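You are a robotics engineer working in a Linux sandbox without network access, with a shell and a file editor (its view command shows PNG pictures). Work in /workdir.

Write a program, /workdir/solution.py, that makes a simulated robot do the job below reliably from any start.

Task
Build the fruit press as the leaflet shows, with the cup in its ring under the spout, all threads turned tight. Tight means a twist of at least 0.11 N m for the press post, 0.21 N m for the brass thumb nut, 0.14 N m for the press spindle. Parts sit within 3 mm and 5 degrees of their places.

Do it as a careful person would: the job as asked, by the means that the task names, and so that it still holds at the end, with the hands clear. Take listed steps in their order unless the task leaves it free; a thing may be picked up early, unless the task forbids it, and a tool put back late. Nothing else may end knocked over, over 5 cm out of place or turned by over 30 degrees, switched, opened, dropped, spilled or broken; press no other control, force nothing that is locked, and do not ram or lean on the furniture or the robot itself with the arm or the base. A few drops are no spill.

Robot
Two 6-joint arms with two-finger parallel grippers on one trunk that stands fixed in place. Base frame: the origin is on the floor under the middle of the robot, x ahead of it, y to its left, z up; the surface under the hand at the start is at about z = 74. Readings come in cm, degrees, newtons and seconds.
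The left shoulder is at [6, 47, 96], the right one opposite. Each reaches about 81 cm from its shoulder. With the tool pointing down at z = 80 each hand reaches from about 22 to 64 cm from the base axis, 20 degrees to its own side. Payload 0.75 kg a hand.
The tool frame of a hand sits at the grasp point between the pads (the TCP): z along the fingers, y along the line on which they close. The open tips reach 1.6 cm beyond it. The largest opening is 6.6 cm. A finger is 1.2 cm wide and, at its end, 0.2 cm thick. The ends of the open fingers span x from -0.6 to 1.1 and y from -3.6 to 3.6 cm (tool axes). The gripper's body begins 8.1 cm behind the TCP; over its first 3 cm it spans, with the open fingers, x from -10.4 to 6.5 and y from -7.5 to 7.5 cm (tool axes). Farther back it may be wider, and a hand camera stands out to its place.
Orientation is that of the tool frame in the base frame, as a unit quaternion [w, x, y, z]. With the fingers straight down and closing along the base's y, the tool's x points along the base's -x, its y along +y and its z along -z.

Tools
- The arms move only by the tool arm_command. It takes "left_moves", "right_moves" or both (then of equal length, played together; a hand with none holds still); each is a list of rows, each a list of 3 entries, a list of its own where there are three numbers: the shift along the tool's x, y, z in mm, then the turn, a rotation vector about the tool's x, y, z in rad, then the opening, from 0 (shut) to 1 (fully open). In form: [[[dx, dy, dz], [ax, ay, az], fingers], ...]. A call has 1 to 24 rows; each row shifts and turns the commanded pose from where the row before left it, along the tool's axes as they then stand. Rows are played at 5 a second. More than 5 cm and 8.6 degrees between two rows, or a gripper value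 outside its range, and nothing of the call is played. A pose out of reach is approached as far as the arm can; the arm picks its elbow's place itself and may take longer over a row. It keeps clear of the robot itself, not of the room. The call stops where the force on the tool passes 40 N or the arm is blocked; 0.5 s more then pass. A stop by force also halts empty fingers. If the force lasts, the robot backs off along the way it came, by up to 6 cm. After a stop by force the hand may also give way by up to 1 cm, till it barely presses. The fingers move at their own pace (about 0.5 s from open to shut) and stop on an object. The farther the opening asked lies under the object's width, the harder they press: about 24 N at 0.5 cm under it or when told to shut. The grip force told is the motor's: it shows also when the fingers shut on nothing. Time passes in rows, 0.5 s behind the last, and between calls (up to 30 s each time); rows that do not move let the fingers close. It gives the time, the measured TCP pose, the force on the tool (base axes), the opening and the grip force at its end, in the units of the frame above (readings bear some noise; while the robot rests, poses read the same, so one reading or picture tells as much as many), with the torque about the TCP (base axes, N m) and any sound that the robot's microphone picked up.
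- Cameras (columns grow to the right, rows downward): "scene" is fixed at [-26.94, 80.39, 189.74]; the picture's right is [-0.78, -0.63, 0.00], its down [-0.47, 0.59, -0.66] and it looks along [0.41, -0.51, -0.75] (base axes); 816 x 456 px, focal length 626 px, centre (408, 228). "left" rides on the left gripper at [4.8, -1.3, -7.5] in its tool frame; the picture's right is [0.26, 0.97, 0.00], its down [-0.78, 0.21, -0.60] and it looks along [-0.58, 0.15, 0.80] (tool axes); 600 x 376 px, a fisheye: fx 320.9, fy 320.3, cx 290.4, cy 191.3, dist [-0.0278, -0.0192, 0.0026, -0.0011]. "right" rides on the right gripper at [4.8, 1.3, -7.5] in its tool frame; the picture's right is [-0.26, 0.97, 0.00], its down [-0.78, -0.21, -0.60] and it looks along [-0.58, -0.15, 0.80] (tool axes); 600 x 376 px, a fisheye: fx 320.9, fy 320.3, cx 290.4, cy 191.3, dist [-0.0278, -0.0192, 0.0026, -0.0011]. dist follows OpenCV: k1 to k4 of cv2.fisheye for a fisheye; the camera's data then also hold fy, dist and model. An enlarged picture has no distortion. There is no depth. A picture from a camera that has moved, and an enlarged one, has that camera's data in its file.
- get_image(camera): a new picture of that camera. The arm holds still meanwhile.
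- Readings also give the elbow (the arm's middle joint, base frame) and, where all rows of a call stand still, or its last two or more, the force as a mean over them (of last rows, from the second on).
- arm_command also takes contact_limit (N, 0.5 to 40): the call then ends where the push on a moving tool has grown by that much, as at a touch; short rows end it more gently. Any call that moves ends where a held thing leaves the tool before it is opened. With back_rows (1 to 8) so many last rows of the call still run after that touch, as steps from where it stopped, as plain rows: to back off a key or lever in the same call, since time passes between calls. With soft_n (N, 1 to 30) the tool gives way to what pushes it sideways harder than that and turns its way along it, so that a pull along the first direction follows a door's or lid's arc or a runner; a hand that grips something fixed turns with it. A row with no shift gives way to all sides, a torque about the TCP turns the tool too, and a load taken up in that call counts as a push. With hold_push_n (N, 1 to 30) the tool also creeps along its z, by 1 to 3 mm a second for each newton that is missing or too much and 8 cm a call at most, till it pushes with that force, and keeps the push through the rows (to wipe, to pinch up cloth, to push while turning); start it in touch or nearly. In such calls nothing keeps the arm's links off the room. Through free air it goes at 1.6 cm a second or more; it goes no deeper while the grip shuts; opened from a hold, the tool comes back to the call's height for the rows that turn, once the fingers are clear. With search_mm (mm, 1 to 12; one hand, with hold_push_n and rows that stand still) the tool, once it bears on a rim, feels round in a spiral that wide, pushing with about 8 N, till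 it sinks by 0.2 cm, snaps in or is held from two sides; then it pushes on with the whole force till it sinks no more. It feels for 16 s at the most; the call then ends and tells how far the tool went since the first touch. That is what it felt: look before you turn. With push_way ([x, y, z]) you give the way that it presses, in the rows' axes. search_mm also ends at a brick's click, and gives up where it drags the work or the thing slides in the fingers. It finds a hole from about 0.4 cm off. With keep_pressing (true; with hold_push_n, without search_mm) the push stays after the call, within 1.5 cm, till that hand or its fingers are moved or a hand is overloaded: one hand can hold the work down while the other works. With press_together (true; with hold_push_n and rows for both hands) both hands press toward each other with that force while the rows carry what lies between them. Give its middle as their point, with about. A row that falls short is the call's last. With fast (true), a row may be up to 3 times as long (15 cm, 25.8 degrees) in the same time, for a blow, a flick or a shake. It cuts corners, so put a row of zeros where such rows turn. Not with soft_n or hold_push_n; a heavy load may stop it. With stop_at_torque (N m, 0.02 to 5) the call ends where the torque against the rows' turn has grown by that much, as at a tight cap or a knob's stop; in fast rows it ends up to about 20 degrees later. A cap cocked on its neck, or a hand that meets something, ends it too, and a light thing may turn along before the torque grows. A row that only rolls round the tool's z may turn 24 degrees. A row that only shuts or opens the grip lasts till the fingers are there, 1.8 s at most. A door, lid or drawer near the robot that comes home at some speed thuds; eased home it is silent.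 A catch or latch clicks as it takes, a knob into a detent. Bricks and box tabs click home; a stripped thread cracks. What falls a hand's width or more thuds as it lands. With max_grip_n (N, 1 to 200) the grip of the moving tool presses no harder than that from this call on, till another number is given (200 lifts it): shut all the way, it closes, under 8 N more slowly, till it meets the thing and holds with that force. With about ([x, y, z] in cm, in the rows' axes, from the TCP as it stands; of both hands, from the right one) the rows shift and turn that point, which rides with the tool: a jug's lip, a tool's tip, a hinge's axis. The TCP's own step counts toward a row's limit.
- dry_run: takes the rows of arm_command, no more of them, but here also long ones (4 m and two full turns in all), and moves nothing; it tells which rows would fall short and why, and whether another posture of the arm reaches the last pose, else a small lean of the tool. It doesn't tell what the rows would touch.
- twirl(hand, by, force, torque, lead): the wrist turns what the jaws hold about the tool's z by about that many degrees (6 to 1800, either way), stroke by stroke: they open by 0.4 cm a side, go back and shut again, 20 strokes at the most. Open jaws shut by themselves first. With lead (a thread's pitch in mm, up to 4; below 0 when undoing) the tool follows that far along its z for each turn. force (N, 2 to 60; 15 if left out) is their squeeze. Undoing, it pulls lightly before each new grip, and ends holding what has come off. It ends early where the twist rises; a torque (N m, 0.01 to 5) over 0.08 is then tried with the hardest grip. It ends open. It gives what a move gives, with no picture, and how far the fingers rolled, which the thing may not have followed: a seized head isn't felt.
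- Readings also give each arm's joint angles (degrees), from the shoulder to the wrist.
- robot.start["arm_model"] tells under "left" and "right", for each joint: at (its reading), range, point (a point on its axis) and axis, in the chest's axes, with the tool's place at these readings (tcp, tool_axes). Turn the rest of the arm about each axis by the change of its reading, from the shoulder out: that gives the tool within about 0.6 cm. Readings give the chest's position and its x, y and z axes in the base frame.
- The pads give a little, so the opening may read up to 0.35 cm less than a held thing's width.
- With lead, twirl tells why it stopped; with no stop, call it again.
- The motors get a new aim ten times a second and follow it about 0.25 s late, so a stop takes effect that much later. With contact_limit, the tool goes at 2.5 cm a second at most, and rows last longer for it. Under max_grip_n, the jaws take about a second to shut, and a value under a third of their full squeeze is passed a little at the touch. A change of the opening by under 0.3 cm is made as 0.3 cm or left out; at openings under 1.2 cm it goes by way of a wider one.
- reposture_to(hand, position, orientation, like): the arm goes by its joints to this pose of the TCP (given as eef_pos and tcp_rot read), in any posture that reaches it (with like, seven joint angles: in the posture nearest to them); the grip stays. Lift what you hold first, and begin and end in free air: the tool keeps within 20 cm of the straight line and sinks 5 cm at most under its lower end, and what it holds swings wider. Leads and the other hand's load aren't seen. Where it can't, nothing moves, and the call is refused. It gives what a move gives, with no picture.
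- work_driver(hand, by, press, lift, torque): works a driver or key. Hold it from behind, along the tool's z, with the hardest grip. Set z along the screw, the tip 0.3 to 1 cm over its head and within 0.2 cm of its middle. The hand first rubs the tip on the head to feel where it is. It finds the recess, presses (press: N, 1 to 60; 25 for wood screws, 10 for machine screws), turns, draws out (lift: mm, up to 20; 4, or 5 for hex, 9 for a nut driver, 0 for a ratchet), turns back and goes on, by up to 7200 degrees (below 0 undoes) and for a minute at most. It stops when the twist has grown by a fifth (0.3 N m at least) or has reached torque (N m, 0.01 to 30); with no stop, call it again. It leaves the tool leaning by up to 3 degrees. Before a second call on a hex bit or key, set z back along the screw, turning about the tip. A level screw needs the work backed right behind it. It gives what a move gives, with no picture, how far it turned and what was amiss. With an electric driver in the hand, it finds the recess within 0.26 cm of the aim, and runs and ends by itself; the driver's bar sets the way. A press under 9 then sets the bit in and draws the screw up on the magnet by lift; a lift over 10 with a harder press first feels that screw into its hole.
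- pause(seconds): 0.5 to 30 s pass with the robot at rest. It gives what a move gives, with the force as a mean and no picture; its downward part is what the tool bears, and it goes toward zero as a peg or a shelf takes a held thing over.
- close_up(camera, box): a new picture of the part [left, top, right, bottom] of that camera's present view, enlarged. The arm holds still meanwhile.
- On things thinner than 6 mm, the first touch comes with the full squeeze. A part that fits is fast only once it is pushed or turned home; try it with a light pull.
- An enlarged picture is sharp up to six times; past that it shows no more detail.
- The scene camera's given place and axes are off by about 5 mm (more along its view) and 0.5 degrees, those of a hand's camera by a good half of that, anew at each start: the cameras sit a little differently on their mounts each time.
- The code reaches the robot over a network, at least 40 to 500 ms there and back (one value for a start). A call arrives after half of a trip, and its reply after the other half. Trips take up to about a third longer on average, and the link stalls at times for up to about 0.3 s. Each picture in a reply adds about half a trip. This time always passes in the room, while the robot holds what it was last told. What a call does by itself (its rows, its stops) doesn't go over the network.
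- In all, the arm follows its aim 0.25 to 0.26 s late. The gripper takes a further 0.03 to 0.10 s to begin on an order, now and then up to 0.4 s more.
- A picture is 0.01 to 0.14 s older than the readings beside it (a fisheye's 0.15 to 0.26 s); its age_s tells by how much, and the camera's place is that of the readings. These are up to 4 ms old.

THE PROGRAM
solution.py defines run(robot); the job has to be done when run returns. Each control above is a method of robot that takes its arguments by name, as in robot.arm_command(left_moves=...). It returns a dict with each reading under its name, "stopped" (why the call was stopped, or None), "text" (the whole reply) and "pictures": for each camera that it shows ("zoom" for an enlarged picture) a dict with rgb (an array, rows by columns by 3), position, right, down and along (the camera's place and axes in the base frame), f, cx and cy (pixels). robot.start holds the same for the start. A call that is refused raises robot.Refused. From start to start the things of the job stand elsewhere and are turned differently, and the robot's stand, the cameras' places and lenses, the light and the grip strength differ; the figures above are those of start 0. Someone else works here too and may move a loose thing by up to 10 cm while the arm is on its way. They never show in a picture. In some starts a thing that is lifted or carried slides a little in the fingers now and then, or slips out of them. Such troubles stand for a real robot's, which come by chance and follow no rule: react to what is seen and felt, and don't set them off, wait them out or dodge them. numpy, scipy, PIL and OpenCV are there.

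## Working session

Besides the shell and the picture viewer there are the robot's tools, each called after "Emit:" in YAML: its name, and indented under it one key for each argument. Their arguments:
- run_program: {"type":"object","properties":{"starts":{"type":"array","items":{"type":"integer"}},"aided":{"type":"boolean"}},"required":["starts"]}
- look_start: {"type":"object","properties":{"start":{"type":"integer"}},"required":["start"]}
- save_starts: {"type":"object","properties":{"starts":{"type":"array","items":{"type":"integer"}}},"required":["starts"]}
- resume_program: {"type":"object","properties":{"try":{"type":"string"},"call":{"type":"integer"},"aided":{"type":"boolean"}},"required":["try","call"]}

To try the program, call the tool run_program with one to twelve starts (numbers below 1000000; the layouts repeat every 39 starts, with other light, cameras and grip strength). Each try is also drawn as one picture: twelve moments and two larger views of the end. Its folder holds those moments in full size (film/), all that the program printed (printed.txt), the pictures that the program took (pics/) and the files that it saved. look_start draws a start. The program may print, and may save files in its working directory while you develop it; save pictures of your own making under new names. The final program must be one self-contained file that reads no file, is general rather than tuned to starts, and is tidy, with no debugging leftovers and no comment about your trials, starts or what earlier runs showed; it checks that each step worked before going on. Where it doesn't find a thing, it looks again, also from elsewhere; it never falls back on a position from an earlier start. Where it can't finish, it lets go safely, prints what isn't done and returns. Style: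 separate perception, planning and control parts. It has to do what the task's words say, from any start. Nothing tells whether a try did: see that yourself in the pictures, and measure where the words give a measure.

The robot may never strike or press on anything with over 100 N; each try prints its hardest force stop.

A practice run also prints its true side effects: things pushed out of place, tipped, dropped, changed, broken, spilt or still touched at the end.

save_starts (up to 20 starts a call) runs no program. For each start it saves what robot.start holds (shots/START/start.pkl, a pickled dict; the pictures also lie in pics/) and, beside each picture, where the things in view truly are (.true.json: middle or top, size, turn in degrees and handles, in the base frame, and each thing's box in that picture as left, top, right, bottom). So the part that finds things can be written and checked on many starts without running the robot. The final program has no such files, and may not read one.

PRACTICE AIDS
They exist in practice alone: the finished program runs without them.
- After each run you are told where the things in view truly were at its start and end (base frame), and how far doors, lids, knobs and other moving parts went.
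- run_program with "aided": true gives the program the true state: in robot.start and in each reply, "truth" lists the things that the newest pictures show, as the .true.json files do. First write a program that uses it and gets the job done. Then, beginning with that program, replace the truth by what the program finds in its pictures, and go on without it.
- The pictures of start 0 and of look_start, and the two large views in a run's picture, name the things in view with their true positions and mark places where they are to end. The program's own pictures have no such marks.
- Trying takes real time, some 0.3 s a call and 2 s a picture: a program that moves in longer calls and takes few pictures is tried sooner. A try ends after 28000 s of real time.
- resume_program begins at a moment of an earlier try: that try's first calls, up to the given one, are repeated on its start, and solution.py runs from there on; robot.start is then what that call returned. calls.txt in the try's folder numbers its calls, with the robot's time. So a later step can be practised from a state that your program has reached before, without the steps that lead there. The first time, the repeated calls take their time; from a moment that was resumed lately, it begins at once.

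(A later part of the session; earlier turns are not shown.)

```bash
cd /workdir; cat src/d_vision.py
```

```text
# ======================================================================================================================
# Perception: from pictures to poses
# ======================================================================================================================

Fit = namedtuple("Fit", "pose information support seen")


class Picture:
    """A pinhole picture, the pose of its camera, and what is known to stand in the way."""

    def __init__(self, data):
        self.rgb = data["rgb"]
        self.stated = pose(data["position"], squared_up(np.stack([data["right"], data["down"], data["along"]], 1)))
        self.camera = self.stated
        self.focal, self.centre = data["f"], np.array([data["cx"], data["cy"]]) - 0.5
        self.size = np.array(self.rgb.shape[1::-1])
        self.covered = np.zeros(self.rgb.shape[:2], np.uint8)
        self.hiders = []
        self.light = cv2.GaussianBlur((self.rgb / np.float32(128)) ** np.float32(2.2), (0, 0), 0.8)

    def pixels(self, points):
        """Where points that are given in the camera's frame lie in the picture."""
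        return points[..., :2] / points[..., 2:].clip(0.3) * self.focal + self.centre

    def cover(self, corners, margin):
        """Marks the hull of some points, given in the camera's frame, as hiding what lies behind it."""
        hull = cv2.convexHull(self.pixels(corners).clip(-2e4, 2e4).astype(np.int32))
        cv2.fillConvexPoly(self.covered, hull, 1)
        cv2.polylines(self.covered, [hull], True, 1, 2 * max(1, round(margin)))

    def shows(self, frame, points, solids=()):
        """Which points of a part with this pose and these solids can be seen."""
        local = moved(inv(self.camera) @ frame, points)
        pixels = self.pixels(local)
        shown = (local[:, 2] > 1) & (pixels > 4).all(1) & (pixels < self.size - 5).all(1)
        shown[shown] = self.covered[pixels[shown, 1].astype(int), pixels[shown, 0].astype(int)] == 0
        obstacles = placed(frame, solids) + self.hiders
        if obstacles and shown.any():
            shown[shown] = ~Solids(obstacles).hide(self.camera[:3, 3], moved(frame, points[shown]))
        return shown

    def colours(self):
        """How well each pixel passes for each colour that the parts have, from 0 to 255."""
        rgb = cv2.GaussianBlur(self.rgb, (0, 0), 1.0).astype(np.float32) + 4
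        ratios = np.log(rgb[..., :2] / rgb[..., 1:])
        grey = (np.abs(ratios).max(2) < 0.2) & (rgb[..., 1] > 70) & (self.covered == 0)
        bench = np.median(rgb[grey], 0) if grey.sum() > 500 else np.full(3, 130.0)
        red, green, blue = np.moveaxis(np.log(rgb / bench), 2, 0)

        def above(value, low, high):
            return ((value - low) / (high - low)).clip(0, 1).astype(np.float32)

        warm, reddish = above(red - blue, 0.2, 0.4), above(red - 3 * green + 2 * blue, 0.1, 0.4)
        bright = above(np.maximum(red, green), -0.65, -0.4)
        shares = {"red": warm * reddish, "wood": warm * (1 - reddish), "plain": 1 - warm, "light": bright,
                  "dark": (1 - warm) * (1 - bright), "paper": above(red - blue, 0.04, 0.1) * above(blue, -0.6, -0.4)}
        return {name: (255 * share).astype(np.uint8) for name, share in shares.items()}

    def profiles(self, pixels, normals, signs, steps):
        """Along the normal of each pixel: how steeply the light changes, and the contrast where that peaks."""
        profile = 0
        for aside in (-1.5, 0, 1.5):
            at = (pixels + aside * normals[:, ::-1] * [1, -1])[:, None] + normals[:, None] * steps[:, None]
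            profile = profile + cv2.remap(self.light, at.astype(np.float32), None, cv2.INTER_LINEAR,
                                          borderMode=cv2.BORDER_REPLICATE) / 3
        slope = np.gradient(profile, steps[1] - steps[0], axis=1)
        strength = np.where(signs[:, None] * slope[..., 0] < 0, 0, norm(slope, axis=2))
        peak = np.zeros(strength.shape, bool)
        peak[:, 1:-1] = (strength[:, 1:-1] >= strength[:, 2:]) & (strength[:, 1:-1] >= strength[:, :-2])
        return strength, peak * strength / np.sqrt(profile.mean(2) + 0.02) * 64

    def edges_across(self, pixels, normals, signs, reach):
        """For each pixel the offset along its normal to the likeliest edge within reach, and that edge's contrast."""
        steps = np.arange(-reach - 0.5, reach + 0.51, 0.5)
        strength, contrast = self.profiles(pixels, normals, signs, steps)
        best = (np.sqrt(contrast) * np.exp(-0.8 * (steps / reach) ** 2)).argmax(1).clip(1, len(steps) - 2)
        before, at, after = (strength[np.arange(len(pixels)), best + k] for k in (-1, 0, 1))
        offsets = steps[best] + (0.25 * (before - after) / np.minimum(before - 2 * at + after, -1e-6)).clip(-0.5, 0.5)
        return offsets, contrast[np.arange(len(pixels)), best]


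def sureness(contrast):
    return ((contrast - 2) / 6).clip(0, 1)


def projected(pictures, shape, frame):
    """The visible edges of a posed shape: for each picture their pixels, normals and signs, and for all of them
    how they move along their normals with a twist of the shape."""
    outlines, rates = [], [np.zeros((0, 6))]
    for picture in pictures:
        view = inv(picture.camera) @ frame
        points, ways, signs = shape.outline(inv(view)[:3, 3])
        shown = picture.shows(frame, points, shape.solids)
        if shown.any():
            points, local = points[shown], moved(view, points[shown])
            pixels = picture.pixels(local)
            along = picture.pixels(local + 0.01 * ways[shown] @ view[:3, :3].T) - pixels
            normals = along[:, ::-1] * [1, -1] / (norm(along, axis=1, keepdims=True) + 1e-12)
            pull = np.c_[normals, -(normals * local[:, :2]).sum(1) / local[:, 2]] * picture.focal / local[:, 2:] @ view[:3, :3]
            outlines.append((picture, pixels, normals, signs[shown]))
            rates.append(np.c_[pull, np.cross(points, pull)])
    return outlines, np.vstack(rates)


def likely_twists(pictures, shape, guess, doubt, count):
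    """Draws twists of a guessed pose from their covariance and breeds those that put most edges on the pictures'."""
    outlines, rates = projected(pictures, shape, guess)
    if len(rates) < 8:
        return [np.zeros(6)]
    scatter = math.sqrt(np.einsum("ni,ij,nj->n", rates, doubt, rates).mean())
    reach, random = int(min(150, 4 * scatter + 6)), np.random.default_rng(0)
    merit = np.vstack([np.sqrt(sureness(picture.profiles(*outline, np.arange(-reach, reach + 1.0))[1]))
                       for picture, *outline in outlines]).astype(np.float32)
    chosen = random.permutation(len(rates))[:220]
    rates, merit = rates[chosen], merit[chosen]
    prior, metric = inv(doubt), rates.T @ rates / len(rates)
    twists = np.vstack([np.zeros(6), 1.3 * random.multivariate_normal(np.zeros(6), doubt, 3000)])
    for blur in np.geomspace(max(2.0, scatter / 3.5), 1.5, 4):
        soft = np.max([np.roll(merit, k, 1) * (1 - (k / (1.8 * blur)) ** 2) for k in range(-int(1.8 * blur), int(1.8 * blur) + 1)], 0)
        soft -= 0.7 * soft.mean(1, keepdims=True)
        columns = (twists @ rates.T + reach + 0.5).astype(int).clip(0, 2 * reach)
        scores = soft[np.arange(len(rates)), columns].mean(1) - np.einsum("ni,ij,nj->n", twists, prior, twists) / 250
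        best = twists[np.argsort(-scores)[:60]]
        steps = random.multivariate_normal(np.zeros(6), inv(4 * prior + 10 * metric / blur ** 2), (24, len(best)))
        twists = np.vstack([best, *(best + steps)])
    distinct = [best[0]]
    for twist in best:
        if len(distinct) < count and all((twist - other) @ metric @ (twist - other) > 6 for other in distinct):
            distinct.append(twist)
    return distinct


def refine(pictures, shape, guess, prior, frame):
    """Moves a shape from a pose that is nearly right till its edges lie on the pictures'."""
    for reach in (6, 4.5, 3.5, 2.5, 2):
        outlines, rates = projected(pictures, shape, frame)
        if not outlines:
            return Fit(frame, np.zeros((6, 6)), 0.0, 0)
        offsets, contrast = np.hstack([picture.edges_across(*outline, reach) for picture, *outline in outlines])
        twist, known = np.zeros(6), to_twist(inv(guess) @ frame)
        for width in (0.7, 0.45, 0.3):
            trust = sureness(contrast) / (1 + ((offsets - rates @ twist) / (width * reach)) ** 2) ** 2 / (0.45 * reach) ** 2
            information = rates.T @ (rates * trust[:, None])
            twist = np.linalg.solve(information + prior, rates.T @ (trust * offsets) - prior @ known)
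        frame = frame @ from_twist(twist)
    agreeing = np.sqrt(sureness(contrast)) * np.exp(-0.5 * ((offsets - rates @ twist) / 0.8) ** 2)
    return Fit(frame, information, agreeing.mean(), len(offsets))


def fit_shape(pictures, shape, guess, doubt):
    """The pose in which a shape agrees best with some pictures, given a guess and the covariance of its twist."""
    prior = inv(doubt)

    def merit(fit):
        twist = to_twist(inv(guess) @ fit.pose)
        return fit.support - twist @ prior @ twist / 250

    fits = []
    for twist in likely_twists(pictures, shape, guess, doubt, 3):
        if not fits or max(fit.support for fit in fits) < 0.8:
            fits.append(refine(pictures, shape, guess, prior, guess @ from_twist(twist)))
    return max(fits, key=merit)


def colour_support(pictures, shape, frame):
    """The share of a posed shape's visible spots that have their colour."""
    points, shares = np.array([point for _, point in shape.spots]), []
    for picture in pictures:
        pixels = picture.pixels(moved(inv(picture.camera) @ frame, points)).round().astype(int)
        shares += [picture.colours[colour][y, x] / 255 for (colour, _), (x, y), shown
                   in zip(shape.spots, pixels, picture.shows(frame, points)) if shown]
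    return np.mean(shares) if shares else 0.0


def likely_places(picture, shape, area, yaws=None, level=TABLE, cell=0.3, count=4):
    """Poses at which an upright shape may stand in the area (middle, half sizes), judged by key edges and colours.

    The picture is laid flat at each height that matters, so that moving the shape only shifts its pattern."""
    keys = shape.edges[shape.edges[:, 7] > 0]
    keys = keys[np.linspace(0, len(keys) - 1, min(len(keys), 110)).astype(int)]
    spots = np.array([point for _, point in shape.spots])
    border = int(norm(np.vstack([keys[:, :2], spots[:, :2]]), axis=1).max() / cell) + 2
    middle, half = np.asarray(area[0][:2]), (np.ones(2) * area[1] / cell).astype(int)
    x, y = np.meshgrid(*(middle[i] + cell * np.arange(-half[i] - border, half[i] + border + 1) for i in (0, 1)))
    soft = cv2.GaussianBlur(picture.rgb, (0, 0), max(0.5, 0.45 * cell * picture.focal / norm(picture.camera[:3, 3] - [*middle, level])))
    layers = {}

    def layer(z):
        if z not in layers:
            at = picture.pixels(moved(inv(picture.camera), np.stack([x, y, 0 * x + level + z], -1))).astype(np.float32)
            hidden = cv2.dilate(cv2.remap(picture.covered, at, None, cv2.INTER_NEAREST, borderValue=1), np.ones((3, 3)))
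            flat = cv2.remap(soft, at, None, cv2.INTER_LINEAR).astype(np.float32)
            slopes = cv2.Sobel(flat, -1, 1, 0) / 8, cv2.Sobel(flat, -1, 0, 1) / 8
            across = [np.abs(slopes[1] * math.cos(a) - slopes[0] * math.sin(a)).max(2) for a in np.arange(8) * np.pi / 8]
            maps = {k: cv2.GaussianBlur((across[k] - across[k - 4]) / (across[k] + across[k - 4] + 4), (0, 0), 0.6)
                    for k in range(8)}
            maps.update({name: cv2.remap(picture.colours[name], at, None, cv2.INTER_LINEAR) / np.float32(255) - 0.7
                         for name in {name for name, _ in shape.spots}})
            layers[z] = {name: np.where(hidden, np.float32(0), values) for name, values in maps.items()}
        return layers[z]

    yaws = (np.arange(0, shape.period, 4.0) if shape.period else [0.0]) if yaws is None else yaws
    scores = np.zeros((len(yaws), 2 * half[1] + 1, 2 * half[0] + 1), np.float32)
    for score, yaw in zip(scores, yaws):
        ways = np.round((np.degrees(np.arctan2(keys[:, 4], keys[:, 3])) + yaw) / 22.5).astype(int) % 8
        for points, names in ((keys[:, :3], ways), (spots, [name for name, _ in shape.spots])):
            total = np.zeros_like(score)
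            for (u, v), z, name in zip(np.round(moved(turn("z", yaw), points)[:, :2] / cell).astype(int) + border,
                                       np.round(points[:, 2] * 2) / 2, names):
                total += layer(z)[name][v:v + score.shape[0], u:u + score.shape[1]]
            score += total / len(points)
    best, turned, places = scores.max(0), scores.argmax(0), []
    for _ in range(count):
        v, u = np.unravel_index(best.argmax(), best.shape)
        if best[v, u] > 0:
            places.append((best[v, u], standing(*(middle + cell * ([u, v] - half)), level, yaws[turned[v, u]])))
        cv2.circle(best, (int(u), int(v)), int(1.5 / cell), -1.0, -1)
    return places


def fisheye_slopes(lens, pixels):
    """The directions, as slopes against the camera's axis, in which pixels of a hand's camera look."""
    plain = (pixels - [lens["cx"], lens["cy"]]) / [lens["f"], lens["fy"]]
    bent = angle = norm(plain, axis=-1, keepdims=True) + 1e-9
    for _ in range(6):
        angle = bent / np.polyval([*lens["dist"][::-1], 1], angle ** 2)
    return plain / bent * np.tan(angle)


class Zoom:
    """Chooses the box of a hand's camera whose enlargement, the square round its corners, holds a given field."""

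    def __init__(self, lens):
        height, width = lens["rgb"].shape[:2]
        columns = [span for span in itertools.combinations(range(0, width + 1, 20), 2) if span[1] - span[0] >= 80]
        rows = [span for span in itertools.combinations(range(0, height + 1, 25), 2) if span[1] - span[0] >= 50]
        self.boxes = np.array([(left, top, right, bottom) for left, right in columns for top, bottom in rows])
        slopes = fisheye_slopes(lens, self.boxes[:, [[0, 1], [2, 1], [0, 3], [2, 3]]])
        self.middles, self.halves = (slopes.min(1) + slopes.max(1)) / 2, np.ptp(slopes, axis=1).max(1) / 2

    def box_for(self, points, margin):
        slopes = (points[:, :2] / points[:, 2:].clip(0.3)).clip(-2, 2)
        needed = np.maximum(self.middles - slopes.min(0), slopes.max(0) - self.middles).max(1) + margin
        return self.boxes[(self.halves + 8 * (needed - self.halves).clip(0)).argmin()].tolist()


Sighting = namedtuple("Sighting", "hand joints press whitening")


class Calibration:
    """Where the press stands, and by how much both arms are off their drawing.

    All of it is solved together from the poses in which the hands' cameras have seen the press."""

    DOUBT = np.r_[12, 12, 0.03, 2, np.tile([1.2, 0.6, 0.6, 3.5, 2, 3.5, 0.3, 0.3, 0.6, 0.005, 0.005, 0.005,
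                                            0.25, 0.3, 0.2, 0.005, 0.005, 0.002], 2)]
    OWN = {"left": slice(4, 22), "right": slice(22, 40)}
    SLACK = spread(0.05, 0.1)

    def __init__(self, mounts):
        self.chains, self.sightings = {hand: Chain(hand, mount) for hand, mount in mounts.items()}, []
        self.expected = np.r_[48, 5, TABLE, np.zeros(37)]
        self.values, self.covariance = self.expected.copy(), np.diag(self.DOUBT ** 2)

    @property
    def press(self):
        return standing(*self.values[:4])

    def expect(self, place, within):
        self.values[:2] = self.expected[:2] = place
        self.covariance[[0, 1], [0, 1]] = within ** 2

    def _misses(self, hand, joints, seen):
        """How far off the press is expected from where a camera sees it, and how that changes with each value."""
        chain, own = Chain(hand, self.chains[hand].stated_mount), self.OWN[hand]

        def miss(values):
            return to_twist(inv(chain.adjust(values[own]).camera(joints) @ seen) @ standing(*values[:4]))

        at, steps = miss(self.values), np.diag(1e-4 * self.DOUBT)
        rates = np.zeros(at.shape + self.values.shape)
        for k in np.r_[0:4, own]:
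            rates[..., k] = (miss(self.values + steps[k]) - at) / steps[k, k]
        return at, rates

    def doubt(self, hand, joints):
        """The covariance of the press's pose, as a hand's camera will see it at these joint readings."""
        seen = inv(self.chains[hand].camera(joints)) @ self.press
        rates, carry = self._misses(hand, joints, seen)[1], adjoint(inv(seen))
        return rates @ self.covariance @ rates.T + carry @ self.SLACK @ carry.T

    def add(self, hand, joints, seen, information):
        """Takes in a sighting, in place of those from much the same posture."""
        carry = adjoint(inv(seen))
        noise = inv(information / 4 + inv(spread(10, 30))) + carry @ self.SLACK @ carry.T
        self.sightings = [s for s in self.sightings if s.hand != hand or np.abs(s.joints - joints).max() > 3]
        self.sightings.append(Sighting(hand, joints, seen, np.linalg.cholesky(inv(noise)).T))
        groups = [(hand, *(np.array([s[k] for s in self.sightings if s.hand == hand]) for k in (1, 2, 3)))
                  for hand in sorted({s.hand for s in self.sightings})]
        for softness in (np.inf, 8.0, 4.0):
            misses = [(whitening, *self._misses(hand, joints, seen)) for hand, joints, seen, whitening in groups]
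            at = np.vstack([np.einsum("nij,nj->ni", whitening, miss) for whitening, miss, _ in misses])
            rates = np.vstack([whitening @ rates for whitening, _, rates in misses])
            trust = 1 / (1 + (at ** 2).sum(1) / softness ** 2)
            self.covariance = inv(np.einsum("n,nij,nik->jk", trust, rates, rates) + np.diag(self.DOUBT ** -2.0))
            self.values = self.values - self.covariance @ (np.einsum("n,nij,ni->j", trust, rates, at)
                                                           + (self.values - self.expected) / self.DOUBT ** 2)
        for hand, chain in self.chains.items():
            chain.adjust(self.values[self.OWN[hand]])
```

```bash
cd /workdir; cat src/e_scene.py; sed -n 25,55p src/c_parts.py
```

```text
# ======================================================================================================================
# Perception: what is where
# ======================================================================================================================

class Part:
    """A thing of the job: its pose on the bench or in the press, or else its pose in the tool that holds it."""

    def __init__(self, name, shape):
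        self.name, self.shape = name, shape
        self.pose = self.in_tool = self.rack = self.seat = self.grip_width = None

    @property
    def solids(self):
        return [] if self.pose is None else placed(self.pose, self.shape.solids)


class World:
    """All that is known about the bench."""

    def __init__(self, calibration):
        self.calibration = calibration
        self.base = Part("base", BASE)
        self.stave_rack, self.post_rack = Part("stave rack", STAVE_RACK), Part("post rack", POST_RACK)
        self.staves = self._racked("stave", STAVE, self.stave_rack, STAVE_SEATS)
        self.posts = self._racked("post", POST, self.post_rack, POST_SEATS)
        self.nuts = self._racked("nut", NUT, self.post_rack, NUT_SEATS)
        self.hoop, self.ram, self.yoke = Part("hoop", HOOP), Part("ram", RAM), Part("yoke", YOKE)
        self.spindle, self.cup, self.leaflet = Part("spindle", SPINDLE), Part("cup", CUP), Part("leaflet", LEAFLET)
        self.loose = [self.stave_rack, self.post_rack, self.hoop, self.ram, self.yoke, self.cup, self.leaflet, self.spindle]
        self.parts = [self.base, *self.loose, *self.staves, *self.posts, *self.nuts]
        self.unknown = [block((0, 200), both(200), (0, TABLE + 17))]

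    @staticmethod
    def _racked(name, shape, rack, seats):
        parts = [Part(f"{name} {k + 1}", shape) for k in range(len(seats))]
        for part, seat in zip(parts, seats):
            part.rack, part.seat = rack, seat
        return parts

    @property
    def press(self):
        return self.calibration.press

    def contents(self, rack):
        return [part for part in self.parts if part.rack is rack]

    def shape_of(self, part):
        """A part's shape with whatever stands in it."""
        return part.shape.joined([(inner.shape, inner.seat) for inner in self.contents(part)])

    def put(self, part, frame):
        part.pose = frame
        for inner in self.contents(part):
            inner.pose = None if frame is None else frame @ inner.seat

    def build_in(self, part, seat):
        part.rack, part.seat, part.pose = self.base, seat, self.press @ seat

    def part_solids(self, without=()):
        self.put(self.base, self.press)
        return [solid for part in self.parts if part not in without for solid in part.solids]

    def obstacles(self, without=()):
        """Everything that an arm has to keep off, with all the room that parts not yet found might fill."""
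        x, y = self.press[:2, 3]
        solids = room_solids(self.press) + self.part_solids(without) + self.unknown
        if self.leaflet.pose is None:
            solids.append(block((x + 17, 200), (y - 60, y + 5), (0, TABLE + 27)))
        return solids


Finding = namedtuple("Finding", "pose support")
UPRIGHT = spread([0.6, 0.6, 0.12], [0.3, 0.3, 3])


def footprint(picture, bench):
    """The middle and half sizes of the piece of the bench (lowest and highest corner) that a picture shows."""
    cells = np.stack([*grid(*(np.arange(bench[0][i], bench[1][i] + 1, 2.0) for i in (0, 1))), ], 1)
    cells = cells[picture.shows(np.eye(4), np.c_[cells, np.full(len(cells), TABLE + 2)])]
    return ((cells.min(0) + cells.max(0)) / 2, np.ptp(cells, axis=0) / 2 + 3) if len(cells) > 20 else None


def find_shape(pictures, shape, bench, levels=(TABLE,), doubt=UPRIGHT, yaws=None, hints=()):
    """The pose on a piece of the bench at which a shape agrees best with some pictures, or None."""
    leads = []
    for picture in pictures:
        area = footprint(picture, bench)
        for level in levels if area else ():
            leads += likely_places(picture, shape, area, yaws, level, count=2)
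    tried, findings = [], []
    for guess in [*hints, *(lead[1] for lead in sorted(leads, key=lambda lead: -lead[0]))]:
        if len(tried) < 5 and all(norm(guess[:3, 3] - other[:3, 3]) > 0.8 for other in tried):
            tried.append(guess)
            fit = fit_shape(pictures, shape, guess, doubt)
            if fit.seen >= 25:
                findings.append(Finding(fit.pose, fit.support * min(1, 0.15 + colour_support(pictures, shape, fit.pose))))
    return max(findings, key=lambda finding: finding.support, default=None)


class Eyes:
    """Takes pictures with the hands' cameras and keeps the calibration and the world up to date with them."""

    def __init__(self, robot, world, arms):
        self.robot, self.world, self.arms, self.calibration = robot, world, arms, world.calibration
        self.zoom = Zoom(robot.start["pictures"]["left"])

    def _aim(self, picture, without=()):
        """Gives a picture its camera's true pose and all that may hide something from it, but for some parts."""
        hand, without = picture.hand, [inner for part in without for inner in (part, *self.world.contents(part))]
        picture.camera = self.arms[hand].chain.camera(picture.joints) if picture.anchored is None else self.world.press @ picture.anchored
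        picture.hiders = picture.robot_solids + room_solids(self.world.press)[1:2] + self.world.part_solids(without)
        picture.hiders += [solid for part, solids in picture.loads if part not in without for solid in solids]
        return picture

    def photograph(self, hand, points, margin=0.04, without=()):
        """An enlarged picture that holds some points."""
        arm, mount = self.arms[hand], self.arms[hand].chain.mount
        box = self.zoom.box_for(moved(inv(arm.tool @ mount), points), margin)
        picture = Picture(self.robot.close_up(camera=hand, box=box)["pictures"]["zoom"])
        picture.hand, picture.joints, picture.anchored = hand, arm.joints, None
        for sign in (1, -1):
            picture.cover(moved(inv(mount), finger_corners(arm.width, sign, (1.7, -4.4, -5.6))), 0.012 * picture.focal)
        picture.robot_solids = [solid for other in self.arms.values() if other is not arm
                                for solid in other.solids]
        picture.loads = [(other.load, other.load_solids) for other in self.arms.values() if other.load]
        return self._aim(picture, without)

    def overview(self, reply):
        """Finds the press roughly in the picture of the scene camera. Tells whether that worked."""
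        picture = Picture(reply["pictures"]["scene"])
        for arm in self.arms.values():
            for solid in arm.solids:
                picture.cover(moved(inv(picture.camera), corners_of(solid)), 1)
        found = find_shape([picture], BASE, ((25, -25), (72, 35)), doubt=spread([1, 1, 0.3], [0.4, 0.4, 3]),
                           yaws=np.arange(-20, 21, 4.0))
        if found and found.support > 0.55:
            self.calibration.expect(found.pose[:2, 3], 2.0)
        return bool(found and found.support > 0.55)

    def sight_press(self, hand):
        """Looks at the press and calibrates with it. Tells whether it was seen."""
        calibration, arm = self.calibration, self.arms[hand]
        doubt = calibration.doubt(hand, arm.joints)
        off = math.sqrt(np.trace(doubt[:3, :3])) + 10 * math.sqrt(np.trace(doubt[3:, 3:]))
        corners = [corners_of(solid) for solid in BASE.solids if off > 0.3 or solid[0][2, 3] > 2]
        picture = self.photograph(hand, moved(calibration.press, np.vstack(corners)), 0.02 + min(0.3, off / 50), [self.world.base])
        fit = fit_shape([picture], BASE, calibration.press, 2 * doubt)
        if fit.support < 0.7 and off > 0.25:
            area, yaws = (calibration.press[:3, 3], min(30, 3 + 2 * off)), yaw_of(calibration.press) + np.arange(-9, 10, 3.0)
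            leads = [lead for lift in (-3, -1.5, 0, 1.5, 3) for lead in likely_places(picture, BASE, area, yaws, TABLE + lift, 0.4, 2)]
            fits = [fit_shape([picture], BASE, guess, spread(1, 3)) for _, guess in sorted(leads, key=lambda lead: -lead[0])[:3]]
            fit = max([fit, *fits], key=lambda fit: fit.support * (fit.seen >= 60))
        note("press", hand, off=off, support=fit.support, seen=fit.seen, err=to_twist(inv(calibration.press) @ fit.pose) * [1, 1, 1, 57, 57, 57], show=(picture, BASE, fit.pose), quiet=off < 0.3 and fit.support > 0.7)
        if fit.seen < 60 or fit.support < (0.7 if off > 0.25 else 0.55):
            return False
        calibration.add(hand, arm.joints, inv(picture.camera) @ fit.pose, fit.information)
        return True

    def at_press(self, hand, points):
        """A close picture of some points by the press, its camera anchored to the press as it shows there."""
        world, picture = self.world, self.photograph(hand, points, 0.15, [self.world.base])
        shape, doubt = world.shape_of(world.base), self.calibration.doubt(hand, picture.joints)
        fit = fit_shape([picture], shape, world.press, 3 * doubt)
        note("anchor", hand, support=fit.support, seen=fit.seen, err=to_twist(inv(world.press) @ fit.pose) * [1, 1, 1, 57, 57, 57], show=(picture, shape, fit.pose))
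        if fit.seen >= 40 and fit.support > 0.45:
            seen = inv(picture.camera) @ fit.pose
            if fit.support > 0.6:
                self.calibration.add(hand, picture.joints, seen, fit.information)
            picture.anchored = inv(seen)
        return picture

    def measure(self, part, pictures, guess, doubts):
        """The pose of a part that is about where it is guessed to be, or None. A wider doubt has to pay off."""
        pictures, fit = [self._aim(picture, [part]) for picture in pictures], None
        for doubt in doubts:
            if fit is None or fit.support < 0.75:
                wider = fit_shape(pictures, part.shape, guess, doubt)
                fit = wider if fit is None or (wider.support > fit.support + 0.05 and wider.seen > 0.7 * fit.seen) else fit
        for picture in pictures:
            note("measure", part.name, picture.hand, support=fit.support, seen=fit.seen, err=to_twist(inv(guess) @ fit.pose) * [1, 1, 1, 57, 57, 57], show=(picture, part.shape, fit.pose))
        return fit.pose if fit.seen >= 12 and fit.support > 0.45 else None

    def measure_load(self, arm, pictures):
        """Measures how a hand holds its load. Tells whether the load was seen."""
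        guess, pads = arm.load_pose, arm.tool @ shift(PAD_MIDDLE, 0, 1.0)
        seen = self.measure(arm.load, pictures, guess, [spread_about(guess, pads, [slide, 0.1, slide], [1.2, swing, 1.2])
                                                        for slide, swing in ((0.25, 3), (0.3, 7), (0.6, 14))])
        if seen is not None:
            arm.load.in_tool = inv(arm.tool) @ seen
        return seen is not None

    def locate(self, hand, part):
        """Looks closely at a part, and at the rack that it stands in. Tells whether it is still about there."""
        world = self.world
        picture = self.photograph(hand, moved(part.pose, part.shape.corners), 0.25 if part.rack else 0.1)
        for seen, shifts, degrees in [(part.rack, [0.6, 0.6, 0.12], [0.3, 0.3, 3]), (part, [0.1, 0.1, 0.05], [1.5, 1.5, 2])] \
                if part.rack else [(part, [0.6, 0.6, 0.12], [1, 1, 3])]:
            shape, doubt = world.shape_of(seen), spread_about(seen.pose, pose(moved(seen.pose, seen.shape.middle)), shifts, degrees)
            fit = fit_shape([self._aim(picture, [seen])], shape, seen.pose, doubt)
            note("locate", seen.name, support=fit.support, seen=fit.seen, err=to_twist(inv(seen.pose) @ fit.pose) * [1, 1, 1, 57, 57, 57], show=(picture, shape, fit.pose))
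            if fit.seen < 12 or fit.support < 0.45:
                return False
            world.put(seen, fit.pose)
        return True

    def scan(self, hand):
        """A wide picture of what lies beyond the fingers."""
        return self.photograph(hand, moved(self.arms[hand].chain.camera(self.arms[hand].joints), [(-0.65, -1.1, 1), (0.65, 0.2, 1)]), 0)

    def search(self, part, pictures, near=None):
        """Looks for a loose part in some pictures: all over the bench, or near a place. Tells whether it was found."""
        world, middle = self.world, self.world.press[:2, 3]
        bench = (middle - [23, 63], middle + [40, 63]) if near is None else (near[:2] - 14, near[:2] + 14)
        for picture in pictures:
            self._aim(picture, [part])
        if part is world.spindle:
            found = self._spindle(pictures, bench)
        else:
            yaws = np.arange(-40, 41, 2.0) if part is world.leaflet else None
            found = find_shape(pictures, world.shape_of(part), bench, yaws=yaws)
        note("search", part.name, support=found and found.support, at=found and found.pose[:3, 3], yaw=found and yaw_of(found.pose), lean=found and lean_of(found.pose))
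        if found and found.support > 0.5:
            world.put(part, found.pose)
        return bool(found and found.support > 0.5)

    def _spindle(self, pictures, bench):
        """The spindle stands in the post rack or lies about."""
        findings = []
        if self.world.post_rack.pose is not None:
            upright = self.world.post_rack.pose @ SPINDLE_SEAT
            findings += [fit_shape(pictures, SPINDLE, upright @ turn("z", yaw), spread(0.15, [2, 2, 10]))
                         for yaw in range(0, 180, 15)]
        lying = find_shape(pictures, LYING_SPINDLE, bench, (TABLE, TABLE + BOARD_TOP), spread([0.6, 0.6, 0.5], [10, 6, 4]))
        findings = [Finding(fit.pose, fit.support) for fit in findings if fit.seen >= 25]
        findings += [Finding(lying.pose @ LYING, lying.support)] if lying else []
        return max(findings, key=lambda finding: finding.support, default=None)


class Shape:
    """What a part is like: points on its edges, round sides, spots of colour, the solids that fill it and its grips.

    An edge's sign tells that it is brighter on its left (1) or right (-1); a key edge is level and easy to see."""

    def __init__(self, spacing, period=360, weight=0.0):
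        self.spacing, self.period, self.weight = spacing, period, weight
        self.edges, self.rounds, self.spots, self.solids, self.grips = np.zeros((0, 8)), [], [], [], []
        self.symmetries, self.leans = turn("z", np.arange(0, 360, period or 10)), []

    def _add(self, points, ways, sign, key, frame):
        rows = np.c_[moved(frame, points), ways @ frame[:3, :3].T, np.tile([sign, key], (len(points), 1))]
        self.edges = np.vstack([self.edges, rows])

    def line(self, start, end, sign=0, key=False, frame=np.eye(4)):
        way = np.subtract(end, start)
        count = max(3, round(norm(way) / self.spacing))
        shares = (np.arange(count)[:, None] + 1) / (count + 1)
        self._add(start + way * shares, np.tile(way / norm(way), (count, 1)), sign, key, frame)

    def loop(self, corners, z, sign=0, key=False, frame=np.eye(4)):
        for start, end in zip(corners, np.roll(corners, -1, 0)):
            self.line((*start, z), (*end, z), sign, key, frame)

    def circle(self, radius, z, sign=0, key=False, frame=np.eye(4), span=180):
        count = max(10, round(radius * np.radians(2 * span) / self.spacing))
        angles = np.radians(span) * ((2 * np.arange(count) + 1) / count - 1)
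        cos, sin = np.cos(angles), np.sin(angles)
        self._add(np.c_[radius * cos, radius * sin, 0 * cos + z], np.c_[-sin, cos, 0 * cos], sign, key, frame)

    def box(self, x, y, z, key=False, frame=np.eye(4)):
```

```bash
cd /workdir; cat src/f_planning.py
```

```text
# ======================================================================================================================
# Planning: free paths, viewpoints and grasps
# ======================================================================================================================

TAKING_GAP, SWEEP_GAP, RELEASE_GAP, LIFT, HANDOVER_COST = 0.55, 0.5, 0.3, 2.8, 3.0


class Stuck(Exception):
    """A step cannot be done the way it was tried."""


def balls_in(solids):
    """Balls that roughly fill some solids."""
    balls = []
    for middle, half, bore in solids:
        if bore > 0 or (bore == 0 and half[0] > 1.5 * half[2]):
            radius = max(0.45, min(half[2], (half[0] - bore) / 2))
            rim = half[0] - min(radius, (half[0] - bore) / 2)
            spots = [(*at, z) for at in polygon(rim, 14) * np.cos(np.pi / 14) for z in {*both(max(0, half[2] - radius))}]
        else:
            radius = half.min()
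            spots = itertools.product(*(np.linspace(*both(h - radius), math.ceil(min(12, h / radius - 0.1))) for h in half))
        balls += [(*moved(middle, spot), radius) for spot in spots]
    return np.array(balls).reshape(-1, 4)


class Space:
    """The room that one arm has among some solids, with a given opening and perhaps a load (solids in the tool's frame)."""

    def __init__(self, chain, solids, opening=FULL_OPENING, load=()):
        self.chain, self.solids = chain, Solids(solids)
        self.groups = [finger_balls(opening), body_balls(chain.hand) + [0, 0, 0, 0.2]] + ([balls_in(load)] if load else [])

    def clearance(self, joints, enough=3.0):
        """How far the arm keeps from everything in each posture; far below zero where it cannot take the posture."""
        result = np.full(len(joints), -9.0)
        able = joint_room(joints) > -3
        if able.any():
            elbow, wrist, tool = self.chain.frames(joints[able])
            links = np.concatenate([moved(frame, np.outer(np.linspace(*ends, 6), UP))
                                    for frame, ends in ((elbow, (-20, 0)), (wrist, (-25, -3)))], 1)
            sets = [(moved(tool, balls[:, :3]), balls[:, 3]) for balls in self.groups] + [(links, 3.5)]
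            result[able] = np.min([self.solids.clearance(*balls, enough) for balls in sets], 0)
        return result

    def route(self, start, goal, margin=2.5):
        """A joint path that keeps the margin, or near its ends as much of it as the ends have; or None."""
        ends = np.array([start, goal])
        places, rooms = self.chain.tool(ends)[:, :3, 3], self.clearance(ends, margin)

        def free(path):
            away = norm(self.chain.tool(path)[:, None, :3, 3] - places, axis=2)
            needed = np.minimum((rooms - 0.15 * np.abs(rooms) - 0.1 + 0.15 * away).min(1), margin - 0.1)
            return self.clearance(path, margin) >= needed

        def leg(first, second):
            return np.linspace(first, second, 2 + int(np.abs((second - first) * [1, 1, 1, 0.4, 0.4, 0.25]).max() / 1.2))

        if free(leg(start, goal)).all():
            return leg(start, goal)
        random = np.random.default_rng(0)
        lifted = [self.chain.joints_for(shift(z=rise) @ tool @ shift(z=-back))
                  for tool in self.chain.tool(ends) for rise, back in ((4, 0), (9, 0), (0, 5), (7, 5), (15, 8))]
        blends = [start + (goal - start) * share for share in (0, 0.3, 0.7, 1)]
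        raised = [q + [0, -back, -up, 0, 0, 0] for q in blends for back, up in ((12, -5), (25, -8), (40, -15), (15, 15))]
        loose = start + (goal - start) * random.random((40, 1)) + random.normal([0, -25, 5, 0, 0, 0], 18, (40, 6))
        nodes = np.vstack([lifted, raised, loose])
        nodes = nodes[joint_room(nodes) > 0]
        nodes = np.vstack([ends, nodes[free(nodes)]])
        lengths = norm((nodes[:, None] - nodes) * [1, 1, 0.8, 0.3, 0.4, 0.3], axis=2) + 6
        checked = {}
        while len(checked) < 250:
            order = shortest_way(lengths)
            if not order:
                break
            for pair in zip(order, order[1:]):
                if pair not in checked:
                    checked[pair] = free(leg(*nodes[list(pair)])).all()
                if not checked[pair]:
                    lengths[pair] = lengths[pair[::-1]] = np.inf
                    break
            else:
                return np.vstack([leg(nodes[i], nodes[j]) for i, j in zip(order, order[1:])])
        return None


def shortest_way(lengths):
    """The nodes on the shortest way from node 0 to node 1."""
    costs, before = lengths[0].copy(), np.zeros(len(lengths), int)
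    for _ in range(5):
        through = costs[:, None] + lengths
        before = np.where(through.min(0) < costs, through.argmin(0), before)
        costs = np.minimum(costs, through.min(0))
    order = [1] if np.isfinite(costs[1]) else []
    while order and order[0] != 0:
        order.insert(0, int(before[order[0]]))
    return order


def viewpoints(space, target, distances, margin=3.0):
    """Postures in which the hand's camera has a point in clear view beyond the fingers, and their distances."""
    swing, tilt, roll, distance = grid(np.arange(-75, 76, 25), np.arange(0, 61, 12), np.arange(-150, 151, 30), distances)
    tools = pointing((0, 0, 0), space.chain.bearing_to(target) + swing, tilt, roll)
    sight = np.array([-0.1, 0.05 * space.chain.side, 1.0])
    tools[:, :3, 3] = target - np.einsum("nij,nj->ni", tools[:, :3, :3], space.chain.mount[:3, 3] + np.outer(distance, sight))
    joints = space.chain.joints_for(tools)
    able = np.flatnonzero(joint_room(joints) > 3)
    able = able[space.clearance(joints[able], margin) >= margin]
    return joints[able], distance[able]


def side_view(space, present, points, hiders, other_eye, across, avoid=()):
    """A posture from which a hand's camera sees some points well: from another side than another eye does, as nearly
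    as may be along a line across, and not from the places to avoid."""
    target, hiders = points.mean(0), Solids(hiders)
    postures = np.vstack([present, viewpoints(space, target, (24, 32), 5.0)[0]])
    cameras = space.chain.camera(postures)
    sights, other = cameras[:, :3, 3] - target, (other_eye - target) / norm(other_eye - target)
    ways = sights / norm(sights, axis=1, keepdims=True)
    merits = 40 * norm(np.cross(ways, other), axis=1).clip(None, 0.85) + 30 * np.abs(ways @ across).clip(None, 0.65)
    merits -= 0.7 * norm(sights, axis=1) + 0.08 * np.abs(postures - present).max(1)
    for place in avoid:
        merits -= 2 * (12 - norm(cameras[:, :3, 3] - place, axis=1)).clip(0)
    ahead = moved(inv(cameras[0]), target)
    in_view = ahead[2] > 15 and abs(ahead[0]) < 0.55 * ahead[2] and -0.95 < ahead[1] / ahead[2] < -0.1
    merits[0] += 8 if in_view and space.clearance(present[None], 4.0)[0] >= 4 else -np.inf
    best = np.argsort(-merits)[:120]
    merits = merits[best] - [50 * hiders.hide(camera[:3, 3], points).mean() for camera in cameras[best]]
    note("side view", merit=merits.max(), stay=best[merits.argmax()] == 0, sight=sights[best[merits.argmax()]], across=abs(ways[best[merits.argmax()]] @ across))
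    return postures[best[merits.argmax()]] if np.isfinite(merits.max()) else None


def way_up(chain, joints, height):
    """A joint path that takes the fingers straight up, swinging them out only as far as the arm's reach asks."""
    tool, path = chain.tool(joints), [joints]
    bearing, tilt = chain.bearing_to(tool[:3, 3]), 0
    for z in np.arange(tool[2, 3] + 1, height + 1):
        for tilt in np.arange(tilt, 90, 1.0):
            swung = turn("z", bearing) @ turn("y", -tilt) @ turn("z", -bearing) @ tool
            posture = chain.joints_for(pose((*tool[:2, 3], z), swung[:3, :3]))
            if posture[2] > 35 and posture[4] < 118:
                path.append(posture)
                break


def parking(hand):
    return DRAWN[hand].joints_for(pointing((30, 41 * SIDES[hand], 118), -14 * SIDES[hand], 10))




def posture_cost(joints):
    """Grows as a joint nears an end of its range or the arm straightens; endless where no room is left to correct."""
    room = joint_room(joints)
    return np.where(room < 3, np.inf, ((13 - room).clip(0) / 6) ** 2 + ((48 - joints[..., 2]).clip(0) / 14) ** 2)


def opening_for(width, gap):
    return min(FULL_OPENING, width + 2 * gap)


def grip_costs(chain, solids, grips, frames, away, gap):
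    """The cost of each grip on a part in each of some poses: the open hand comes and goes along its fingers, the
    part along a shift that leads away."""
    tools = frames @ np.array([grip.tool for grip in grips])[:, None]
    widths, costs = (np.array([grip[k] for grip in grips])[:, None] for k in (1, 2))
    postures = [chain.joints_for(tools @ shift(z=-back)) for back in (0, 2, 5)]
    ends = [postures[0], postures[2], chain.joints_for(pose(away) @ tools)]
    costs = costs + np.max([posture_cost(joints) for joints in ends], 0) + 1.2 * (1 + tools[..., 2, 2])
    costs[np.ptp(ends, axis=0).max(-1) > 60] = np.inf
    for width in np.unique(widths):
        space, clear = Space(chain, solids, opening_for(width, gap)), np.full(costs.shape, 0.6)
        for joints in postures:
            chosen = np.isfinite(costs) & (widths == width) & (clear > 0.05)
            clear[chosen] = np.minimum(clear[chosen], space.clearance(joints[chosen], 0.6))
        costs += np.where(clear > 0.05, ((0.6 - clear) / 0.4) ** 2, np.inf)
    return costs


def other_hand(hand):
    return "left" if hand == "right" else "right"


def putting_costs(chain, solids, shape, grips, target):
    """The cost of each grip for each seat of a target and each way round that the part fits there."""
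    return np.stack([cost + grip_costs(chain, solids, grips, seat @ shape.symmetries,
                                       target.hover + UP * max(0, target.mouth - seat[2, 3]), RELEASE_GAP)
                     for seat, cost in zip(target.seats, target.costs)], 1)


def in_world(target, press):
    return target._replace(seats=[press @ seat for seat in target.seats], mouth=target.mouth + press[2, 3])


def meeting(giver, taker, held, shape, costs, solids):
    """Where one hand, holding a part, can give it to the other, whose grips have some costs.

    Gives the cost of that, the giver's joints and the taker's grip, or None."""
    offers = []
    in_the_way = Solids(placed(held.tool, hand_solids(held.width, 2 * RELEASE_GAP))
                        + placed(held.tool @ shift(z=-3), hand_solids(held.width + 2 * RELEASE_GAP)))
    for k in np.argsort(costs)[:min(60, np.isfinite(costs).sum())]:
        grip = shape.grips[k]
        balls, tools = np.vstack([finger_balls(opening_for(grip.width, TAKING_GAP)), body_balls(taker.hand)]), shape.symmetries @ grip.tool
        room = np.min([in_the_way.clearance(moved(tools @ shift(z=-back), balls[:, :3]), balls[:, 3], 1.5) for back in (0, 3)], 0)
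        offers += [Grip(tool, grip.width, costs[k] + 1.5 - free) for tool, free in zip(tools, room) if free > 0.3]
    offers = sorted(offers, key=lambda grip: grip.cost)[:150]
    x, y, z, swing, tilt, roll = grid((29, 37), (-9, 0, 9), (106,), (-45, -20, 0, 20, 45), (5, 20, 35, 50, 65), (-75, -45, -20, 0, 20, 45, 75))
    tools = pointing(np.c_[x, y, z], swing - 60 * giver.side, tilt, roll)
    postures = giver.joints_for(tools)
    ease = posture_cost(postures) + posture_cost(giver.joints_for(tools @ shift(z=-5)))
    postures, frames, ease = postures[ease < 2], tools[ease < 2] @ inv(held.tool), ease[ease < 2]
    if not offers:
        return None
    takes = frames @ np.array([grip.tool for grip in offers])[:, None]
    totals = np.array([grip.cost for grip in offers])[:, None] + ease + 3 * (1 - np.abs(frames[:, 2, 2]))
    totals += np.maximum(posture_cost(taker.joints_for(takes)), posture_cost(taker.joints_for(takes @ shift(z=-5))))
    for offer, place in zip(*np.unravel_index(np.argsort(totals, axis=None)[:min(40, np.isfinite(totals).sum())], totals.shape)):
        giving = Space(giver, solids, held.width, placed(inv(held.tool), shape.solids))
        taking = Space(taker, solids + giver.solids(postures[place], held.width)[:2])
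        if min(giving.clearance(postures[place][None]), taking.clearance(taker.joints_for(takes[offer, place])[None])) > 2:
            return totals[offer, place], postures[place], offers[offer]
    return None


Pick = namedtuple("Pick", "cost hand part grip")


def plan_pick(world, parts, target):
    """The hand, the part out of some alike and the grip with which a target is best served."""
    shape, target, picks, takes, puts = parts[0].shape, in_world(target, world.press), [], {}, {}
    variants = np.concatenate([shape.symmetries @ lean for lean in [np.eye(4), *shape.leans]])
    frames = np.concatenate([part.pose @ variants for part in parts])
    chains = world.calibration.chains
    for hand, chain in chains.items():
        takes[hand] = grip_costs(chain, world.obstacles(parts if len(parts) == 1 else ()), shape.grips, frames, LIFT * UP, TAKING_GAP)
        takes[hand] += np.tile(np.arange(len(variants)) >= len(shape.symmetries), len(parts))
        puts[hand] = putting_costs(chain, world.obstacles(parts), shape, shape.grips, target).min((1, 2))

    def pick(hand, k, cost):
        part, variant = divmod(takes[hand][k].argmin(), len(variants))
        return Pick(cost + takes[hand][k].min(), hand, parts[part], (variants[variant], shape.grips[k]))

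    for hand in SIDES:
        k = (takes[hand].min(1) + puts[hand]).argmin()
        picks.append(pick(hand, k, puts[hand][k]))
    for hand in SIDES:
        ease = takes[hand].min(1)
        for k in np.argsort(ease + np.random.default_rng(0).random(len(ease)))[:8]:
            if ease[k] + HANDOVER_COST + puts[other_hand(hand)].min() < min(pick.cost for pick in picks):
                met = meeting(chains[hand], chains[other_hand(hand)], shape.grips[k], shape, puts[other_hand(hand)], world.obstacles(parts))
                picks += [pick(hand, k, HANDOVER_COST + met[0])] if met else []
    best = min(picks, key=lambda pick: pick.cost)
    if not np.isfinite(best.cost):
        raise Stuck(f"no grip brings the {parts[0].name} to its place")
    return best



class Sweep(namedtuple("Sweep", "merit hand hold tilt bearings")):
    """How a hand turns a round part: its tilt, and the bearings that it passes in one stroke, clockwise."""

    def tools(self, frames, bearings):
        return frames @ pinching((0, 0, self.hold.height), bearings, self.tilt, self.hold.depth)


def nimble(joints):
    """Whether postures are far enough from the ends of the joints' ranges and from a straight elbow or wrist."""
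    return (joint_room(joints) > 4) & (joints[..., 2] > 36) & (joints[..., 4] > 18)


def longest_run(able, joints):
    """The indices of the longest stretch of a round of postures that an arm can pass in one go."""
    runs = [[]]
    for k in np.tile(np.arange(len(able)), 2):
        if not able[k] or np.abs(joints[k] - joints[k - 1]).max() > 15:
            runs.append([])
        runs[-1] += [k] * int(able[k])
    return max(runs, key=len)


def plan_sweep(chain, solids, frames, hold):
    """The best way for an arm to turn a part that sinks from the first pose to the last."""
    space, bearings, sweeps = Space(chain, solids, opening_for(hold.width, SWEEP_GAP)), np.arange(180, -180, -5.0), []
    for tilt in range(-70, 71, 5):
        sweep = Sweep(0, chain.hand, hold, tilt, bearings)
        postures = [chain.joints_for(sweep.tools(frame, bearings)) for frame in frames]
        able = nimble(np.array(postures)).all(0)
        for joints in postures:
            able[able] = space.clearance(joints[able], 0.3) >= 0.3
        run = longest_run(able, postures[0])
        if len(run) > 4:
            span = 5 * (len(run) - 1)
            sweeps.append(sweep._replace(merit=min(span, 200) - abs(tilt), bearings=bearings[run[0]] - np.arange(0, span + 1, 5)))
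    return max(sweeps, default=None)


class Crank(namedtuple("Crank", "merit hand bearing tilt first")):
    """How shut fingers push the spindle's bar round: their bearing and tilt, and the azimuth at which a stroke begins."""

    RADIUS, DIP, SPAN, LEAD, HOP = 3.3, 1.0, 210, 57, shift(z=3.2)

    def tools(self, foot, angles):
        """The tool's poses at some angles of a stroke, for a spindle whose foot is at a given place."""
        places = moved(standing(*foot, self.first - np.asarray(angles)), (self.RADIUS, 0, BAR_HEIGHT))
        return pinching(places, self.bearing, self.tilt, self.DIP / math.cos(math.radians(self.tilt)))


def plan_crank(chain, solids, top, home):
    """The best way for an arm to crank the spindle, whose foot sinks from one place to another."""
    bearing, angles, cranks = chain.bearing_to(top), np.arange(0, Crank.SPAN + 1, 10), []
    high, low = Space(chain, solids + placed(pose(top), SPINDLE.solids[:2]), 0), Space(chain, solids, 0)
    for tilt, early in itertools.product(range(0, 61, 5), (75, 90, 105)):
        crank = Crank(-tilt - early / 10, chain.hand, bearing, tilt, bearing + 180 + early)
        postures = chain.joints_for(np.array([crank.tools(top, angles), crank.tools(home, angles), Crank.HOP @ crank.tools(top, angles)]))
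        if nimble(postures).all() and min(high.clearance(postures[0]).min(), low.clearance(postures[1]).min()) > 0.2:
            cranks.append(crank)
    return max(cranks, default=None)
```

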